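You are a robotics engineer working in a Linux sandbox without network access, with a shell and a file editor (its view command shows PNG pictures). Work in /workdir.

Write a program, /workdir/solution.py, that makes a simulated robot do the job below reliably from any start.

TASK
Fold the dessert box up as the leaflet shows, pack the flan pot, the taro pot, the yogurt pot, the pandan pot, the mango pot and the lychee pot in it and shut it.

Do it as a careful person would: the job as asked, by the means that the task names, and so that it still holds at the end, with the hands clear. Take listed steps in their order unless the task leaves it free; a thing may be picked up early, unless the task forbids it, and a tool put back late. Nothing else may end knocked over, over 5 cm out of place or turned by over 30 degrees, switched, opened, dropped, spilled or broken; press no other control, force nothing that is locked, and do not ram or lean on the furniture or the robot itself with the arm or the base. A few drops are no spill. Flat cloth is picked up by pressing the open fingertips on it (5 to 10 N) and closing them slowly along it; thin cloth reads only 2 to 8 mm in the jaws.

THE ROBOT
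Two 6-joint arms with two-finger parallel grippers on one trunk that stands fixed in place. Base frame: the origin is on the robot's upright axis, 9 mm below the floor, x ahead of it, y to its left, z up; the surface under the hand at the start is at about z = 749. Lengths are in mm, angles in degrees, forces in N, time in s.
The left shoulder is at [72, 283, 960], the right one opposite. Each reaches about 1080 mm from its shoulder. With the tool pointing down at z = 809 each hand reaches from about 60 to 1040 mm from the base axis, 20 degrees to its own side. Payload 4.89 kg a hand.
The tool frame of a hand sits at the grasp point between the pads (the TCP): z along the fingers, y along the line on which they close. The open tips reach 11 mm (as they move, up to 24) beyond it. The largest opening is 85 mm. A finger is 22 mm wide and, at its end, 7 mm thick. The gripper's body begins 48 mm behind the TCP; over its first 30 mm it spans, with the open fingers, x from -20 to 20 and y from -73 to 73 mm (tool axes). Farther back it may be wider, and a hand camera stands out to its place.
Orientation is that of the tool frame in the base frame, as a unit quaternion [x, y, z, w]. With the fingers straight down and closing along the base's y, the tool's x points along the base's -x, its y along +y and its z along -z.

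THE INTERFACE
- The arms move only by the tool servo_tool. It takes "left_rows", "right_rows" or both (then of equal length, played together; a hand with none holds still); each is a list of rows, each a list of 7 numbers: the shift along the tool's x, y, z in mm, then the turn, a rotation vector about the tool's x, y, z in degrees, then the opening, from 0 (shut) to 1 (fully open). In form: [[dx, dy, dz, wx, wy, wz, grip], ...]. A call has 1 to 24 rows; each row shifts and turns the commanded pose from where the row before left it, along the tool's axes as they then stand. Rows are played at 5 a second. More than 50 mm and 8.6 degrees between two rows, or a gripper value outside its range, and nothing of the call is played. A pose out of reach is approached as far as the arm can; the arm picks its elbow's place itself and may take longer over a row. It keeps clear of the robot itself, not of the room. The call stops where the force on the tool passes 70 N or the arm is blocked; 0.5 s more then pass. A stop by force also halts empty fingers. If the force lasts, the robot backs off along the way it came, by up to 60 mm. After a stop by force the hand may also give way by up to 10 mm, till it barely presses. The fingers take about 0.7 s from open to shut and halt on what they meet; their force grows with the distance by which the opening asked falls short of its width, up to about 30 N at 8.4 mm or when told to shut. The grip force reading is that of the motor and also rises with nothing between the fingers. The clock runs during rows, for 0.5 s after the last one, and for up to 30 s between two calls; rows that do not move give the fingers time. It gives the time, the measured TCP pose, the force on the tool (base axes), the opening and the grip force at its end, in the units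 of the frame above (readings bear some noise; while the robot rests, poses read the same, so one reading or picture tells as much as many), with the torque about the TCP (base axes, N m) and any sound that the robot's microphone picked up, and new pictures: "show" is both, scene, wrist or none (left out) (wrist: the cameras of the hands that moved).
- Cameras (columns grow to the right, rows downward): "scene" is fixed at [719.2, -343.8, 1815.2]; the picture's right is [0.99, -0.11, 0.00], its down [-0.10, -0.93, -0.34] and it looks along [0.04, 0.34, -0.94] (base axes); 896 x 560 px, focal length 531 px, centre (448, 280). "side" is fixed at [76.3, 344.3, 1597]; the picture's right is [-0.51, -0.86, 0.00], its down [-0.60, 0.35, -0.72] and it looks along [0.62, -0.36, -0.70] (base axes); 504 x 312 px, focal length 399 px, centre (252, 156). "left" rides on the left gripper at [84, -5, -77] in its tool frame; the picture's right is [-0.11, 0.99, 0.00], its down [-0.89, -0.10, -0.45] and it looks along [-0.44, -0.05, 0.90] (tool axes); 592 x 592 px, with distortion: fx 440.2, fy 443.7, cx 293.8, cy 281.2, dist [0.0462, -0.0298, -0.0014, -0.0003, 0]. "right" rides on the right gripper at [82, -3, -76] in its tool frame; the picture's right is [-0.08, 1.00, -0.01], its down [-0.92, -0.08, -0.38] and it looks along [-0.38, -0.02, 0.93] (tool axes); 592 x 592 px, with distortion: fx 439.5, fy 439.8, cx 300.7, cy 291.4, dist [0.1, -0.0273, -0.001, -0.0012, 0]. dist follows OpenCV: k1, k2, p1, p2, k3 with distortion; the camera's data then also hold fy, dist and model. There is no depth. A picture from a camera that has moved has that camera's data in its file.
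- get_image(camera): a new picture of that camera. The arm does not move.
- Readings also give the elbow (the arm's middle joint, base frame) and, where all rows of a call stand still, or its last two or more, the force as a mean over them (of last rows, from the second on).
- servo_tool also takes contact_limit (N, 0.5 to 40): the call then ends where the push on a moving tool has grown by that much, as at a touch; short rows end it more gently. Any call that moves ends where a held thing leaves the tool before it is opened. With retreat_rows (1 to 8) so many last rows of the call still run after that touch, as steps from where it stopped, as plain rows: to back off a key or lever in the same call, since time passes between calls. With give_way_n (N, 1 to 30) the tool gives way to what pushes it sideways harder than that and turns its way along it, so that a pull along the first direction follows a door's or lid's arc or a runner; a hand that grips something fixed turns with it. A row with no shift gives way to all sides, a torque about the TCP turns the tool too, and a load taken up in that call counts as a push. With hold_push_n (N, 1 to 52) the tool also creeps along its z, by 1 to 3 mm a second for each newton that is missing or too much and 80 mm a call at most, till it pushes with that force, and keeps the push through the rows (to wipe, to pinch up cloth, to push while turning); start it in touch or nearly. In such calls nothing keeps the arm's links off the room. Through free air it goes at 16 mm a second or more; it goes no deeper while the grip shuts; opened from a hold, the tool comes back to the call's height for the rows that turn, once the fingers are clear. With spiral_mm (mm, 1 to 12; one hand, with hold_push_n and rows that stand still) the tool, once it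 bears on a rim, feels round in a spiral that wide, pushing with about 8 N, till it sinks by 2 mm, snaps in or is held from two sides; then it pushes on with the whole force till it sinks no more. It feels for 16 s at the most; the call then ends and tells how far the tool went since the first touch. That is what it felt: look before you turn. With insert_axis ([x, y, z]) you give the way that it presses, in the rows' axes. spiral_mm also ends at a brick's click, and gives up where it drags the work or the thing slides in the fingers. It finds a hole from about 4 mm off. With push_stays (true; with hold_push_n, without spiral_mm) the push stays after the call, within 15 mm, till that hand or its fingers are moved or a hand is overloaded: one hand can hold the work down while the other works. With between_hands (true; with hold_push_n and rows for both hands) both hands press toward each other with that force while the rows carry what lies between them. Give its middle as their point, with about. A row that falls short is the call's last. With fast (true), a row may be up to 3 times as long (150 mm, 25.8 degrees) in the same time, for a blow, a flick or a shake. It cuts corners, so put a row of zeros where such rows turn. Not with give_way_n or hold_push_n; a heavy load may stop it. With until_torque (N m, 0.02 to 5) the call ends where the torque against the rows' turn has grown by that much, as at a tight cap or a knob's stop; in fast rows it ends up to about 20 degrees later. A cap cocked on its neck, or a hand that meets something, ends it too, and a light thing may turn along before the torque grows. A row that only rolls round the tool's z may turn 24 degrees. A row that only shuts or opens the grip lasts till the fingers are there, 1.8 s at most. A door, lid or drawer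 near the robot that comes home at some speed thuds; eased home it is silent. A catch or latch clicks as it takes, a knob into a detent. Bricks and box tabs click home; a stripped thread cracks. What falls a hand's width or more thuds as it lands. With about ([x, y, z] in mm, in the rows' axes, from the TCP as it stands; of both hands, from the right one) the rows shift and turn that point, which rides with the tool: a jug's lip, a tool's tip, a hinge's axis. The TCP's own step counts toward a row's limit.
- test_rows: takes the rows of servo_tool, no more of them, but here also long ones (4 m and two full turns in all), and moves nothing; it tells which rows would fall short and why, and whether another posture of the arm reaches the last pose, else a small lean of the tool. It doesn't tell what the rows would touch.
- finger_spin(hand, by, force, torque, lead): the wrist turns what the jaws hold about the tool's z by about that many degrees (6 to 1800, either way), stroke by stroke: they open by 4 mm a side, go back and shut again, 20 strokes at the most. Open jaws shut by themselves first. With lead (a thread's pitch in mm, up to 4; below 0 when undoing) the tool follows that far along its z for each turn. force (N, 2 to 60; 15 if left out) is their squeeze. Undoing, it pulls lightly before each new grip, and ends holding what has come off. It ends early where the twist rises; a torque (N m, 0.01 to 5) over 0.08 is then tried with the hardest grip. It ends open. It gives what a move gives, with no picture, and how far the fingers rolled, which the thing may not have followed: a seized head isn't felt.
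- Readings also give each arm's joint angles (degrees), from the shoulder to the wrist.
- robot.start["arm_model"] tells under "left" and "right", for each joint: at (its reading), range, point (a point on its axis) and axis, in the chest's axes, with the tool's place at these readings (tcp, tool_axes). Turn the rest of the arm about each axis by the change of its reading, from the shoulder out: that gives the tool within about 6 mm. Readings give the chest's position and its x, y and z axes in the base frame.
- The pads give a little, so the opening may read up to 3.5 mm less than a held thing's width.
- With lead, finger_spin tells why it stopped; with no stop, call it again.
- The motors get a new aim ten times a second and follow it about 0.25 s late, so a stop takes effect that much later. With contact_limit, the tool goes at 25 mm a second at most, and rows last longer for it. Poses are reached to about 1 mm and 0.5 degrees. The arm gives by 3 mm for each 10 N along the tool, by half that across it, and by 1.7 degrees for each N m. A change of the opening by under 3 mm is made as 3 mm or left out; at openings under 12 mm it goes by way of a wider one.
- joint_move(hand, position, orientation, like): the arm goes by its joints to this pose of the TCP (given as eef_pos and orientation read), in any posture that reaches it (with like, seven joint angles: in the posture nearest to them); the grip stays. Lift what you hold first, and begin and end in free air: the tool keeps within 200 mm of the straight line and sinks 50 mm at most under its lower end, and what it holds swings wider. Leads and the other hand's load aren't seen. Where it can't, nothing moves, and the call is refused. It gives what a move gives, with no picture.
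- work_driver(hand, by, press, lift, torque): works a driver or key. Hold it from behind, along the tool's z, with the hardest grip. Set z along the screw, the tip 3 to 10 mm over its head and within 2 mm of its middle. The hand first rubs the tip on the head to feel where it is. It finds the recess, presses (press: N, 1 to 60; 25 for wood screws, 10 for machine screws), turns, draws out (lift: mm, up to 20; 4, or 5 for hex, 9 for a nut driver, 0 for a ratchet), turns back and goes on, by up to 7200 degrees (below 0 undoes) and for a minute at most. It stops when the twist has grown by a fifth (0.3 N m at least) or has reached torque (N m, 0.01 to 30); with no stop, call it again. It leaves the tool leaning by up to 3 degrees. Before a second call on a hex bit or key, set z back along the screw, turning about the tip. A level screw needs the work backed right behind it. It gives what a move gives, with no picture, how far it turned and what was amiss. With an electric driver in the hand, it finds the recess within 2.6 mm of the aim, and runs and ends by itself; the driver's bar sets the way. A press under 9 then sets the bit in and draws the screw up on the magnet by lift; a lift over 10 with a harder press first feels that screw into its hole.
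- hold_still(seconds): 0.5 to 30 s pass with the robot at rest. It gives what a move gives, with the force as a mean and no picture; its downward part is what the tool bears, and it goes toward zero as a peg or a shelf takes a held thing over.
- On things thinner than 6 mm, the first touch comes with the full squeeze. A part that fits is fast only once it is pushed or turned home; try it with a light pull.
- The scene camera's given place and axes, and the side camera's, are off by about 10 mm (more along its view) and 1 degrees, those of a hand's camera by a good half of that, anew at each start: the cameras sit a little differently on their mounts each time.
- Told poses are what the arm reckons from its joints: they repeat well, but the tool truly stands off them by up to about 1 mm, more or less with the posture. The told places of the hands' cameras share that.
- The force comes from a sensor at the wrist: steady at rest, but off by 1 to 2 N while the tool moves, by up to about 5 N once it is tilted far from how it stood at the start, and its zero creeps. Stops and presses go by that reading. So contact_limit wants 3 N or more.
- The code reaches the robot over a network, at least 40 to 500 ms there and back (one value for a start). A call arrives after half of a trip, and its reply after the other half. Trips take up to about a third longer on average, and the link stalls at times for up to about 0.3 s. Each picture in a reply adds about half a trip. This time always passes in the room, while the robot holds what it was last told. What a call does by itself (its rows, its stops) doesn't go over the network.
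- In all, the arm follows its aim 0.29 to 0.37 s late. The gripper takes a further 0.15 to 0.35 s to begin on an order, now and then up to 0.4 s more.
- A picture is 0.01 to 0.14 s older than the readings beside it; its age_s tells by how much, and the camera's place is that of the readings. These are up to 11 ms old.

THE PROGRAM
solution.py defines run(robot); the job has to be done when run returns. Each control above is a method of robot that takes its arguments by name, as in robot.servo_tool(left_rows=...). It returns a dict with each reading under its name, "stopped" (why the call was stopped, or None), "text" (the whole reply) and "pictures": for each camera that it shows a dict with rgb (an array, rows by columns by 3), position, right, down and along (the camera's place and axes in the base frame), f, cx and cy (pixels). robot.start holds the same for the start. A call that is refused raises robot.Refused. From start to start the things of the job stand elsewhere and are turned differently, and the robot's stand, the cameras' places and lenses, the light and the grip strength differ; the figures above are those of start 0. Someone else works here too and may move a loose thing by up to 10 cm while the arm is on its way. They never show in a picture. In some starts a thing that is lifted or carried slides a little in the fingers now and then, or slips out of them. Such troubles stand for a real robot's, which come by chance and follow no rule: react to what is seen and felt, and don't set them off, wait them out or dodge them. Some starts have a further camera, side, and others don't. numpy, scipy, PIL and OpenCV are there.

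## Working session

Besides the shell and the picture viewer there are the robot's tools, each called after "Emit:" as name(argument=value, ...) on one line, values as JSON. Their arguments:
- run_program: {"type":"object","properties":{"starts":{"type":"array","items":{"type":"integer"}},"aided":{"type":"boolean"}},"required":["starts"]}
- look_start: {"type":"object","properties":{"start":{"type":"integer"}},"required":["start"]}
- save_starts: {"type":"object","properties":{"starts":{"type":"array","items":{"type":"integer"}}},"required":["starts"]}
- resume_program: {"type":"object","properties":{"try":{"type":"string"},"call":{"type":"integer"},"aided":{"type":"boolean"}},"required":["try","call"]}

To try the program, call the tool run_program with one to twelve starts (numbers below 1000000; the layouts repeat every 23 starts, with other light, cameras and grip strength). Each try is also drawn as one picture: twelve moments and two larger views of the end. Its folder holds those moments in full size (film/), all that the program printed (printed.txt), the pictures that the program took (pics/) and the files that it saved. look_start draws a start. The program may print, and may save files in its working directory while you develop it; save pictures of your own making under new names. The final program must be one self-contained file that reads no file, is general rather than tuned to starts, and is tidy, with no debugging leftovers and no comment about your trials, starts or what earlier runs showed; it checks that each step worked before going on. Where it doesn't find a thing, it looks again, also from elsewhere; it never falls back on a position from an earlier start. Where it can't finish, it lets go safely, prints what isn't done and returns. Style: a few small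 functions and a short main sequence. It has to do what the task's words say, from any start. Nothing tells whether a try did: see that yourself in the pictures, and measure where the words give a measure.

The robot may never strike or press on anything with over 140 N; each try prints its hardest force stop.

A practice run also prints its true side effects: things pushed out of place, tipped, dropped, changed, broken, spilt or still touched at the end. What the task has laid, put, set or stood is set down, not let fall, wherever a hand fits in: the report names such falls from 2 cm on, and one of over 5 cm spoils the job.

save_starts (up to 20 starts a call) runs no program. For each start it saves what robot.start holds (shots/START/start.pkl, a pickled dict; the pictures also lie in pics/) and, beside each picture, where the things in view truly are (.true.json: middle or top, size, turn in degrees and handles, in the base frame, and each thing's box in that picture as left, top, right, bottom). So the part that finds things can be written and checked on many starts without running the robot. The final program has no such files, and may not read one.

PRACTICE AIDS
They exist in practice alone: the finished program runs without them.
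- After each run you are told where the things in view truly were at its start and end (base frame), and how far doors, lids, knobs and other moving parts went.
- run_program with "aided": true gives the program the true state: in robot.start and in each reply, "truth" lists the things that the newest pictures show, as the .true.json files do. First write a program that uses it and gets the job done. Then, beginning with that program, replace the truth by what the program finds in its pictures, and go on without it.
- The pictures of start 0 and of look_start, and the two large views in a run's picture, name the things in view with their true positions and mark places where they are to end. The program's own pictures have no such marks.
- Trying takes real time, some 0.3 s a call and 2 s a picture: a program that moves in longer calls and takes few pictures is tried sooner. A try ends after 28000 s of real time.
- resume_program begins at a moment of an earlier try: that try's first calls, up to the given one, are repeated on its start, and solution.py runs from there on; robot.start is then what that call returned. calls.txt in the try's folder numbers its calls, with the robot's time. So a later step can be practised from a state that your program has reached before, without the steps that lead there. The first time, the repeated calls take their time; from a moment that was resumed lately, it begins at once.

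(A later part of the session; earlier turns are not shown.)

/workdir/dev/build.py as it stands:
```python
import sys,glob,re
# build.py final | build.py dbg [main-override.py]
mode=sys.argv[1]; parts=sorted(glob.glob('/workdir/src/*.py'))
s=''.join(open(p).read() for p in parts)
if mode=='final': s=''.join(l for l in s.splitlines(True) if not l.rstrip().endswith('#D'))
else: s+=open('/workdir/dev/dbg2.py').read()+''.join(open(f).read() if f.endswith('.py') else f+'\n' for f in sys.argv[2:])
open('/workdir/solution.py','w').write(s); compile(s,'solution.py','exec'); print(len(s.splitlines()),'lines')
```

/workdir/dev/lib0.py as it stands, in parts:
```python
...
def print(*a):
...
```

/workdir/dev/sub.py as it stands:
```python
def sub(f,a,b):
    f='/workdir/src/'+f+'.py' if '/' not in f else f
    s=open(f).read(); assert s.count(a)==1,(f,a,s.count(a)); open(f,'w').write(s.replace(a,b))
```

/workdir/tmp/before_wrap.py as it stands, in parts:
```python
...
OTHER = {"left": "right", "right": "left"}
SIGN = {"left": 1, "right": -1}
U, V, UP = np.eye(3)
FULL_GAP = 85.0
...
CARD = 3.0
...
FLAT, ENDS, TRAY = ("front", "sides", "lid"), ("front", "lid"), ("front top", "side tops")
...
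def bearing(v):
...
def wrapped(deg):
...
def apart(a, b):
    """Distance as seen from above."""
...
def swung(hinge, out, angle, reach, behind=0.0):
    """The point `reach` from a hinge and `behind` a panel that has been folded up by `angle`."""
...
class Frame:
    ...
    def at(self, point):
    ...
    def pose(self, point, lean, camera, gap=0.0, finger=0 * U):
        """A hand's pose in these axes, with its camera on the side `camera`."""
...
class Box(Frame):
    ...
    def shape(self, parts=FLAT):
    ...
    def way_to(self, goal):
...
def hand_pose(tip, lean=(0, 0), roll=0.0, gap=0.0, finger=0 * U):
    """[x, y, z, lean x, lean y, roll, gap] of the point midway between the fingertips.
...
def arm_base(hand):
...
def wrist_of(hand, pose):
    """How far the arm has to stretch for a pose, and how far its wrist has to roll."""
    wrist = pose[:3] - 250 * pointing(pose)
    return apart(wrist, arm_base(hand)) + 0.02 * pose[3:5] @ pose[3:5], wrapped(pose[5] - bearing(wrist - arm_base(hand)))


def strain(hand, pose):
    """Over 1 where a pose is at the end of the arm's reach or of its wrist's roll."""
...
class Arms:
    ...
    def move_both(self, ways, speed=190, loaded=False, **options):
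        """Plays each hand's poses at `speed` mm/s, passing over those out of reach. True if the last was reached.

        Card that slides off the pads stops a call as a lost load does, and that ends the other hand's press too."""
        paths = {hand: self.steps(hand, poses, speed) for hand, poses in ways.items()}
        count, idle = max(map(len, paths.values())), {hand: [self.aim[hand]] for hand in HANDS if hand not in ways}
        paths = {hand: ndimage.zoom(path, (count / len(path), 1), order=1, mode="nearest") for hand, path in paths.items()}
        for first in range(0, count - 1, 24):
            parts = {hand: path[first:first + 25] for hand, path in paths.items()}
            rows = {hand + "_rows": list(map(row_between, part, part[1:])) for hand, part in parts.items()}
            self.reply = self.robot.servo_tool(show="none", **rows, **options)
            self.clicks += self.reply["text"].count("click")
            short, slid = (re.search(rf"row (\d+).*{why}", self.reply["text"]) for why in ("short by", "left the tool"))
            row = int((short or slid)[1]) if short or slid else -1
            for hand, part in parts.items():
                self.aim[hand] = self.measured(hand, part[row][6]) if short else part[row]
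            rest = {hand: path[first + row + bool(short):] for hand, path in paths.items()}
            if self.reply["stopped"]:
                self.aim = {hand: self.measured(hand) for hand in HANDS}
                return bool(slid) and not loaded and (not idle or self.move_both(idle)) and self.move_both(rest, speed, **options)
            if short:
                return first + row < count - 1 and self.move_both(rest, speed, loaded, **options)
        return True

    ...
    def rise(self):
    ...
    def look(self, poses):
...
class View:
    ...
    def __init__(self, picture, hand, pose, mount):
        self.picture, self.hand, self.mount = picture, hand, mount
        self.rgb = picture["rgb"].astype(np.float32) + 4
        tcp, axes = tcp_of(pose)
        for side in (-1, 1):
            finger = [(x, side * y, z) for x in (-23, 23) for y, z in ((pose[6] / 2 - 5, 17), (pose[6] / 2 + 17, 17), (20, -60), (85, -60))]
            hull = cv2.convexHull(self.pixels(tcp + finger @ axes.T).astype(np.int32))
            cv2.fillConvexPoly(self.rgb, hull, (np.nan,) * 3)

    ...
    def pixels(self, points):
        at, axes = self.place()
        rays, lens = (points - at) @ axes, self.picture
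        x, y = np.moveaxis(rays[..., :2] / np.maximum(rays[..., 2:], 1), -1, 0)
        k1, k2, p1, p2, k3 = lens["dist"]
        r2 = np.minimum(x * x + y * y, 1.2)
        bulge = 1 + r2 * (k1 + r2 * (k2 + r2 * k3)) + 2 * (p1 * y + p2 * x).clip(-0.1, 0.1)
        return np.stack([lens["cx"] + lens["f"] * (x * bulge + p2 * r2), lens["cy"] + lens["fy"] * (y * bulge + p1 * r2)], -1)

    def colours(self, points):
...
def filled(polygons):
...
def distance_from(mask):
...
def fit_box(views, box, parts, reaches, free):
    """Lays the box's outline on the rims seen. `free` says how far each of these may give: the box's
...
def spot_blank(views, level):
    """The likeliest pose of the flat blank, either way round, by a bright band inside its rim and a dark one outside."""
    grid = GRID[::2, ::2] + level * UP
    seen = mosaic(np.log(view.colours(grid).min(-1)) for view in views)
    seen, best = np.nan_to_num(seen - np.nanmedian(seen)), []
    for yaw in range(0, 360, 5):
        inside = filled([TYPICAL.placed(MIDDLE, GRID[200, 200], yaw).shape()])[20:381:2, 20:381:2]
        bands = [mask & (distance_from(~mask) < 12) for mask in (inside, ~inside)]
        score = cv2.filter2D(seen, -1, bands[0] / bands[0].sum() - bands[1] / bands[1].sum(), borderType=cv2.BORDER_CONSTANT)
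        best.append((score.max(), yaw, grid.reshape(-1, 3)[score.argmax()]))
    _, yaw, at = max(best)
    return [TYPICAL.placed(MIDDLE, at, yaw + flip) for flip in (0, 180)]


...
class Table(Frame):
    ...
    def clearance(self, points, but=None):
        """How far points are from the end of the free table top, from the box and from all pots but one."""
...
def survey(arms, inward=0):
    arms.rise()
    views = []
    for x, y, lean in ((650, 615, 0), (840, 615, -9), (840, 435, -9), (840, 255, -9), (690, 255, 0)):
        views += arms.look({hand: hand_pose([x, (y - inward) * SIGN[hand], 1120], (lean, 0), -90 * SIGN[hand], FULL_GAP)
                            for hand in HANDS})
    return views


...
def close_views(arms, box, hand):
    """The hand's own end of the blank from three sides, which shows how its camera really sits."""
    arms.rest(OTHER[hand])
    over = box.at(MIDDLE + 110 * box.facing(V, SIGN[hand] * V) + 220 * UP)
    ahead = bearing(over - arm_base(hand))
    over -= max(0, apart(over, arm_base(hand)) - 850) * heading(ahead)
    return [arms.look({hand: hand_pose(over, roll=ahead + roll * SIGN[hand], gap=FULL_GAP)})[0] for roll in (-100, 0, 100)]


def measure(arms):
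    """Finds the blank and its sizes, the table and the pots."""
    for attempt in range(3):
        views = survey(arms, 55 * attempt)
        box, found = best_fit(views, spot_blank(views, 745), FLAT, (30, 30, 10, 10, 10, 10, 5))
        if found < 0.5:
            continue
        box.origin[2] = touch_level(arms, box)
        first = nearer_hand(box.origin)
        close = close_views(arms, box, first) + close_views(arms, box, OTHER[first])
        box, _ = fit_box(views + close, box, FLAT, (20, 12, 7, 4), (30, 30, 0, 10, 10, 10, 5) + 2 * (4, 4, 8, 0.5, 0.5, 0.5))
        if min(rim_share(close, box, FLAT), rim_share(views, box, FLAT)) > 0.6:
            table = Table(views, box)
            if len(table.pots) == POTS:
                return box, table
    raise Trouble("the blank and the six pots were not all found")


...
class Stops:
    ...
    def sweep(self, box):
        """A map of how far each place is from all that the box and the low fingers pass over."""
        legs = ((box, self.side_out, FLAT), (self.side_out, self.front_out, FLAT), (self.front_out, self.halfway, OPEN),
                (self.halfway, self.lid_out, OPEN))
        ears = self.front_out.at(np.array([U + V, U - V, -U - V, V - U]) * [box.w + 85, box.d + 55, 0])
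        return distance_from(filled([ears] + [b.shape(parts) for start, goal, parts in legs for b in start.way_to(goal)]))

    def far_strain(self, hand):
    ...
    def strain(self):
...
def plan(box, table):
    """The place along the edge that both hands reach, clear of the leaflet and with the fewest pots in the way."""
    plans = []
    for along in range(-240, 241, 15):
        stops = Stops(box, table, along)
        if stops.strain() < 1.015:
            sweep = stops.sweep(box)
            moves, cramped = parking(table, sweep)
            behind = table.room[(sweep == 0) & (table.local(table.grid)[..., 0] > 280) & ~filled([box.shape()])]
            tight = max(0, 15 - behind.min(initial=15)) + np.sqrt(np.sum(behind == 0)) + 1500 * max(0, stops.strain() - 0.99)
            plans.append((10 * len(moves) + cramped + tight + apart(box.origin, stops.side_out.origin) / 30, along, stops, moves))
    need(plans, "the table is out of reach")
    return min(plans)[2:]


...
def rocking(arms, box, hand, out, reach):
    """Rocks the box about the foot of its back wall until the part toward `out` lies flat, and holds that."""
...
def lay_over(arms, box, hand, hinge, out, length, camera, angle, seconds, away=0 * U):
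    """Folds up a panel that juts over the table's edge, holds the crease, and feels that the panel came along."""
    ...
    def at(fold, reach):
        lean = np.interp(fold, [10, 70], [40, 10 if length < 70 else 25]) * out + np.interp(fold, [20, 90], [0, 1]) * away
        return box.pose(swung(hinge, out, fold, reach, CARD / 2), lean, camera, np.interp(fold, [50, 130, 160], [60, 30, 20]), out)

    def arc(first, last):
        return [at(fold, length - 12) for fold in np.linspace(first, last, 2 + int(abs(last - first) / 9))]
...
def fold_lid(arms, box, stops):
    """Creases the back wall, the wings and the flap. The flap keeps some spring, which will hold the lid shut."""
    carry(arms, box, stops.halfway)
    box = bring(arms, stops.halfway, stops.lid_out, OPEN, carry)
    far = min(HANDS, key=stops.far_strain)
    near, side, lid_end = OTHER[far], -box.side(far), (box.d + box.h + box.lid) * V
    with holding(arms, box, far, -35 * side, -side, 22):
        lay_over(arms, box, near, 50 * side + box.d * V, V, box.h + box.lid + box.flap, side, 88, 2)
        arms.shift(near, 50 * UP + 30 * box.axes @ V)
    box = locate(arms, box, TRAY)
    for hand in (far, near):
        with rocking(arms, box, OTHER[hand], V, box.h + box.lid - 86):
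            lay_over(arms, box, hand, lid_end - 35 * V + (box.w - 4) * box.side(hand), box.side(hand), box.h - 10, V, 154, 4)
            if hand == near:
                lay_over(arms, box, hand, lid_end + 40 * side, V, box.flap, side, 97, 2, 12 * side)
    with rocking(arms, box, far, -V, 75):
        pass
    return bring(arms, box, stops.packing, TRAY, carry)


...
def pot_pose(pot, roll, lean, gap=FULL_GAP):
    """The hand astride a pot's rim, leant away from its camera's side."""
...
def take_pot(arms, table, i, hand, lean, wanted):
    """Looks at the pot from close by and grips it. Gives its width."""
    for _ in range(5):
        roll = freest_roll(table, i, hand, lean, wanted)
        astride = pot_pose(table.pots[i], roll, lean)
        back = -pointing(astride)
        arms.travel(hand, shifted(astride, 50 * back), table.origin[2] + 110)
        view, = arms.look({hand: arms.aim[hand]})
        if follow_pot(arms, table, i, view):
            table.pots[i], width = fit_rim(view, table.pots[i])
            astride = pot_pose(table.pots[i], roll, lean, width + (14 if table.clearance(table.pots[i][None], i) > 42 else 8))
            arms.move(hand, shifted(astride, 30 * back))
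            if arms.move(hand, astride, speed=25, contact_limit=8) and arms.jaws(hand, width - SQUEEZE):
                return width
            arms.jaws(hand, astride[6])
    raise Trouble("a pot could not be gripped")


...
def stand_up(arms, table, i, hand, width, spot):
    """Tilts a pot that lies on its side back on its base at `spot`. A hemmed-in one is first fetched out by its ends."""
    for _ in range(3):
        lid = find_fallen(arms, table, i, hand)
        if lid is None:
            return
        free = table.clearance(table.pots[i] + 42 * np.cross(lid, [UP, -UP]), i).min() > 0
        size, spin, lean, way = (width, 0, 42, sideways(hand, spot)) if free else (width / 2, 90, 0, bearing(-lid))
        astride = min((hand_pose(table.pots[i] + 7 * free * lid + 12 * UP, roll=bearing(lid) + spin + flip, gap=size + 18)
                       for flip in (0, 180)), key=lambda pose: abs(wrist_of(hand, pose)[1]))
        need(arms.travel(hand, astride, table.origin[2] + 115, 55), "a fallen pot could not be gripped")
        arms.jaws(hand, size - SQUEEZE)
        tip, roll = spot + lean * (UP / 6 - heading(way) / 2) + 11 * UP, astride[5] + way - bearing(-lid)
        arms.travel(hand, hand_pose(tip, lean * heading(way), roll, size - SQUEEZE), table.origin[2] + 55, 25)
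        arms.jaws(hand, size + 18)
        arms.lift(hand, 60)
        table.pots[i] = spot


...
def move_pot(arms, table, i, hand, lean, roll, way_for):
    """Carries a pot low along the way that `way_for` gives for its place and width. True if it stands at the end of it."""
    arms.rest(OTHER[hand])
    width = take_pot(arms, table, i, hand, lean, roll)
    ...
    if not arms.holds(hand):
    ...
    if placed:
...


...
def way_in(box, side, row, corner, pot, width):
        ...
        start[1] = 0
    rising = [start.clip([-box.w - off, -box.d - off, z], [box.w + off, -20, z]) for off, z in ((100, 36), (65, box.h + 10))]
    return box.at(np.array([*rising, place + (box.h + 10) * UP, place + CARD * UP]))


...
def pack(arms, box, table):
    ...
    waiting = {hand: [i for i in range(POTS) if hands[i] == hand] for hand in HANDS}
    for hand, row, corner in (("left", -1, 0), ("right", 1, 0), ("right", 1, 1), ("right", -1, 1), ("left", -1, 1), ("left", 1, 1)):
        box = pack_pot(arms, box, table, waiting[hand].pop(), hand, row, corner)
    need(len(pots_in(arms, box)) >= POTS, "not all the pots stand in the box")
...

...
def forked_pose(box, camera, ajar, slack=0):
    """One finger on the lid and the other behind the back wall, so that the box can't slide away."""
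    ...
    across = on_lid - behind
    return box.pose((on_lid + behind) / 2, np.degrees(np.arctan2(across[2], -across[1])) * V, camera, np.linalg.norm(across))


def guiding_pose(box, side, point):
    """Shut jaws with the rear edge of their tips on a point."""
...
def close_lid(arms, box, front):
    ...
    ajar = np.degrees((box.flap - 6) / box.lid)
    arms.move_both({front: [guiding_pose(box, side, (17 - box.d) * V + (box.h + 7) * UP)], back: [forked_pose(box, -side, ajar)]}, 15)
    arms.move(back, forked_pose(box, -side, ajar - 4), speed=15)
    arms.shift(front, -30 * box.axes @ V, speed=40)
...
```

```bash
cd /workdir && python3 - <<'E'
exec(open('dev/sub.py').read())
sub('b_arms','''    return apart(wrist, arm_base(hand)) + 0.02 * pose[3:5] @ pose[3:5], wrapped(pose[5] - bearing(wrist - arm_base(hand)))
''','''    stretch = apart(wrist, arm_base(hand)) + 0.02 * pose[3:5] @ pose[3:5]
    return stretch, wrapped(pose[5] - bearing(wrist - arm_base(hand)))
''')
sub('b_arms','''order=1, mode="nearest") for hand, path in paths.items()}''','''order=1, mode="nearest")
                 for hand, path in paths.items()}''')
sub('b_arms','''                return bool(slid) and not loaded and (not idle or self.move_both(idle)) and self.move_both(rest, speed, **options)
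''','''                harmless = bool(slid) and not loaded
                return harmless and (not idle or self.move_both(idle)) and self.move_both(rest, speed, **options)
''')
sub('c_see','''        for side in (-1, 1):
            finger = [(x, side * y, z) for x in (-23, 23) for y, z in ((pose[6] / 2 - 5, 17), (pose[6] / 2 + 17, 17), (20, -60), (85, -60))]
''','''        profile = (pose[6] / 2 - 5, 17), (pose[6] / 2 + 17, 17), (20, -60), (85, -60)
        for side in (-1, 1):
            finger = [(x, side * y, z) for x in (-23, 23) for y, z in profile]
''')
sub('c_see','''(x * bulge + p2 * r2), lens["cy"]''','''(x * bulge + p2 * r2),
                         lens["cy"]''')
sub('c_see','''"""The likeliest pose of the flat blank, either way round, by a bright band inside its rim and a dark one outside."""''',
 '''"""The flat blank's likeliest pose, either way round, by a bright band inside its rim and a dark one outside."""''')
sub('c_see','''        score = cv2.filter2D(seen, -1, bands[0] / bands[0].sum() - bands[1] / bands[1].sum(), borderType=cv2.BORDER_CONSTANT)
''','''        kernel = bands[0] / bands[0].sum() - bands[1] / bands[1].sum()
        score = cv2.filter2D(seen, -1, kernel, borderType=cv2.BORDER_CONSTANT)
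''')
sub('c_see','''    return [arms.look({hand: hand_pose(over, roll=ahead + roll * SIGN[hand], gap=FULL_GAP)})[0] for roll in (-100, 0, 100)]
''','''    return [arms.look({hand: hand_pose(over, roll=ahead + roll * SIGN[hand], gap=FULL_GAP)})[0]
            for roll in (-100, 0, 100)]
''')
sub('c_see','''        box, _ = fit_box(views + close, box, FLAT, (20, 12, 7, 4), (30, 30, 0, 10, 10, 10, 5) + 2 * (4, 4, 8, 0.5, 0.5, 0.5))
''','''        free = (30, 30, 0, 10, 10, 10, 5) + 2 * (4, 4, 8, 0.5, 0.5, 0.5)
        box, _ = fit_box(views + close, box, FLAT, (20, 12, 7, 4), free)
''')
sub('c_see','''    arms.rise()
    return arms.look({hand: hand_pose(box.at(middle + height * UP) + 130 * SIGN[hand] * V, roll=-90 * SIGN[hand], gap=FULL_GAP)
''','''    arms.rise()
    over = box.at(middle + height * UP)
    return arms.look({hand: hand_pose(over + 130 * SIGN[hand] * V, roll=-90 * SIGN[hand], gap=FULL_GAP)
''')
sub('d_plan','''        return distance_from(filled([ears] + [b.shape(parts) for start, goal, parts in legs for b in start.way_to(goal)]))
''','''        shapes = [b.shape(parts) for start, goal, parts in legs for b in start.way_to(goal)]
        return distance_from(filled([ears] + shapes))
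''')
sub('d_plan','''            tight = max(0, 15 - behind.min(initial=15)) + np.sqrt(np.sum(behind == 0)) + 1500 * max(0, stops.strain() - 0.99)
            plans.append((10 * len(moves) + cramped + tight + apart(box.origin, stops.side_out.origin) / 30, along, stops, moves))
''','''            tight = max(0, 15 - behind.min(initial=15)) + np.sqrt(np.sum(behind == 0))
            effort = 10 * len(moves) + apart(box.origin, stops.side_out.origin) / 30
            plans.append((effort + cramped + tight + 1500 * max(0, stops.strain() - 0.99), along, stops, moves))
''')
sub('e_fold','''        lean = np.interp(fold, [10, 70], [40, 10 if length < 70 else 25]) * out + np.interp(fold, [20, 90], [0, 1]) * away
        return box.pose(swung(hinge, out, fold, reach, CARD / 2), lean, camera, np.interp(fold, [50, 130, 160], [60, 30, 20]), out)
''','''        lean = np.interp(fold, [10, 70], [40, 10 if length < 70 else 25]) * out
        aside, gap = np.interp(fold, [20, 90], [0, 1]) * away, np.interp(fold, [50, 130, 160], [60, 30, 20])
        return box.pose(swung(hinge, out, fold, reach, CARD / 2), lean + aside, camera, gap, out)
''')
sub('e_fold','''    for hand in (far, near):
        with rocking(arms, box, OTHER[hand], V, box.h + box.lid - 86):
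            lay_over(arms, box, hand, lid_end - 35 * V + (box.w - 4) * box.side(hand), box.side(hand), box.h - 10, V, 154, 4)
''','''    for hand in (far, near):
        wing = box.side(hand)
        with rocking(arms, box, OTHER[hand], V, box.h + box.lid - 86):
            lay_over(arms, box, hand, lid_end - 35 * V + (box.w - 4) * wing, wing, box.h - 10, V, 154, 4)
''')
sub('f_pack','''            astride = pot_pose(table.pots[i], roll, lean, width + (14 if table.clearance(table.pots[i][None], i) > 42 else 8))
''','''            slack = 14 if table.clearance(table.pots[i][None], i) > 42 else 8
            astride = pot_pose(table.pots[i], roll, lean, width + slack)
''')
sub('f_pack','''"""Tilts a pot that lies on its side back on its base at `spot`. A hemmed-in one is first fetched out by its ends."""''',
 '''"""Tilts a pot that lies on its side back on its base at `spot`. A hemmed-in one is fetched out by its ends."""''')
sub('f_pack','''        astride = min((hand_pose(table.pots[i] + 7 * free * lid + 12 * UP, roll=bearing(lid) + spin + flip, gap=size + 18)
                       for flip in (0, 180)), key=lambda pose: abs(wrist_of(hand, pose)[1]))
''','''        middle = table.pots[i] + 7 * free * lid + 12 * UP
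        astride = min((hand_pose(middle, roll=bearing(lid) + spin + flip, gap=size + 18) for flip in (0, 180)),
                      key=lambda pose: abs(wrist_of(hand, pose)[1]))
''')
sub('f_pack','''"""Carries a pot low along the way that `way_for` gives for its place and width. True if it stands at the end of it."""''',
 '''"""Carries a pot low along the way that `way_for` gives for its place and width. True if it stands at the end."""''')
sub('f_pack','''[box.w + off, -20, z]) for off, z in''','''[box.w + off, -20, z])
              for off, z in''')
sub('f_pack','''    for hand, row, corner in (("left", -1, 0), ("right", 1, 0), ("right", 1, 1), ("right", -1, 1), ("left", -1, 1), ("left", 1, 1)):
''','''    order = ("left", -1, 0), ("right", 1, 0), ("right", 1, 1), ("right", -1, 1), ("left", -1, 1), ("left", 1, 1)
    for hand, row, corner in order:
''')
sub('f_pack','''    return box.pose((on_lid + behind) / 2, np.degrees(np.arctan2(across[2], -across[1])) * V, camera, np.linalg.norm(across))
''','''    lean = np.degrees(np.arctan2(across[2], -across[1])) * V
    return box.pose((on_lid + behind) / 2, lean, camera, np.linalg.norm(across))
''')
sub('f_pack','''    arms.move_both({front: [guiding_pose(box, side, (17 - box.d) * V + (box.h + 7) * UP)], back: [forked_pose(box, -side, ajar)]}, 15)
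''','''    tucked = guiding_pose(box, side, (17 - box.d) * V + (box.h + 7) * UP)
    arms.move_both({front: [tucked], back: [forked_pose(box, -side, ajar)]}, 15)
''')
E
python3 dev/build.py final && awk 'length>120{print FNR": "length": "$0}' solution.py
python3 - <<'E'
import ast,collections,re
s=open('/workdir/solution.py').read(); t=ast.parse(s)
words=collections.Counter(re.findall(r'\w+',s))
for n in ast.walk(t):
    if isinstance(n,(ast.FunctionDef,ast.ClassDef)) and words[n.name]<2: print('unused def',n.name)
for n in t.body:
    if isinstance(n,(ast.Import,ast.ImportFrom)):
        for a in n.names:
            if words[a.asname or a.name]<2: print('unused import',a.name)
    if isinstance(n,ast.Assign):
        for x in ast.walk(n.targets[0]):
            if isinstance(x,ast.Name) and words[x.id]<2: print('unused const',x.id)
for f in ast.walk(t):
    if isinstance(f,ast.FunctionDef):
        st={x.id for x in ast.walk(f) if isinstance(x,ast.Name) and isinstance(x.ctx,ast.Store)}|{a.arg for a in f.args.args}
        ld={x.id for x in ast.walk(f) if isinstance(x,ast.Name) and isinstance(x.ctx,ast.Load)}
        if st-ld-{'_','self'}: print(f.name,st-ld)
import builtins
defined={x.id for x in ast.walk(t) if isinstance(x,ast.Name) and isinstance(x.ctx,ast.Store)}|{x.name for x in ast.walk(t) if isinstance(x,(ast.FunctionDef,ast.ClassDef))}|{a.arg for a in ast.walk(t) if isinstance(a,ast.arg)}|set(dir(builtins))|{a.asname or a.name for a in ast.walk(t) if isinstance(a,ast.alias)}|{h.name for h in ast.walk(t) if isinstance(h,ast.ExceptHandler)}
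print('undefined',{x.id for x in ast.walk(t) if isinstance(x,ast.Name)}-defined)
E
grep -n "#" solution.py; diff tmp/before_wrap.py solution.py | grep -c '^[<>]'
```

```text
1126 lines
undefined set()
38:# ---------------------------------------------------------------- geometry
137:# ---------------------------------------------------------------- moving
291:# ---------------------------------------------------------------- seeing
598:# ---------------------------------------------------------------- planning
676:# ---------------------------------------------------------------- holding and shifting the box
743:# ---------------------------------------------------------------- folding
871:# ---------------------------------------------------------------- the pots
1033:# ---------------------------------------------------------------- shutting
1102:# ---------------------------------------------------------------- the job
69
```

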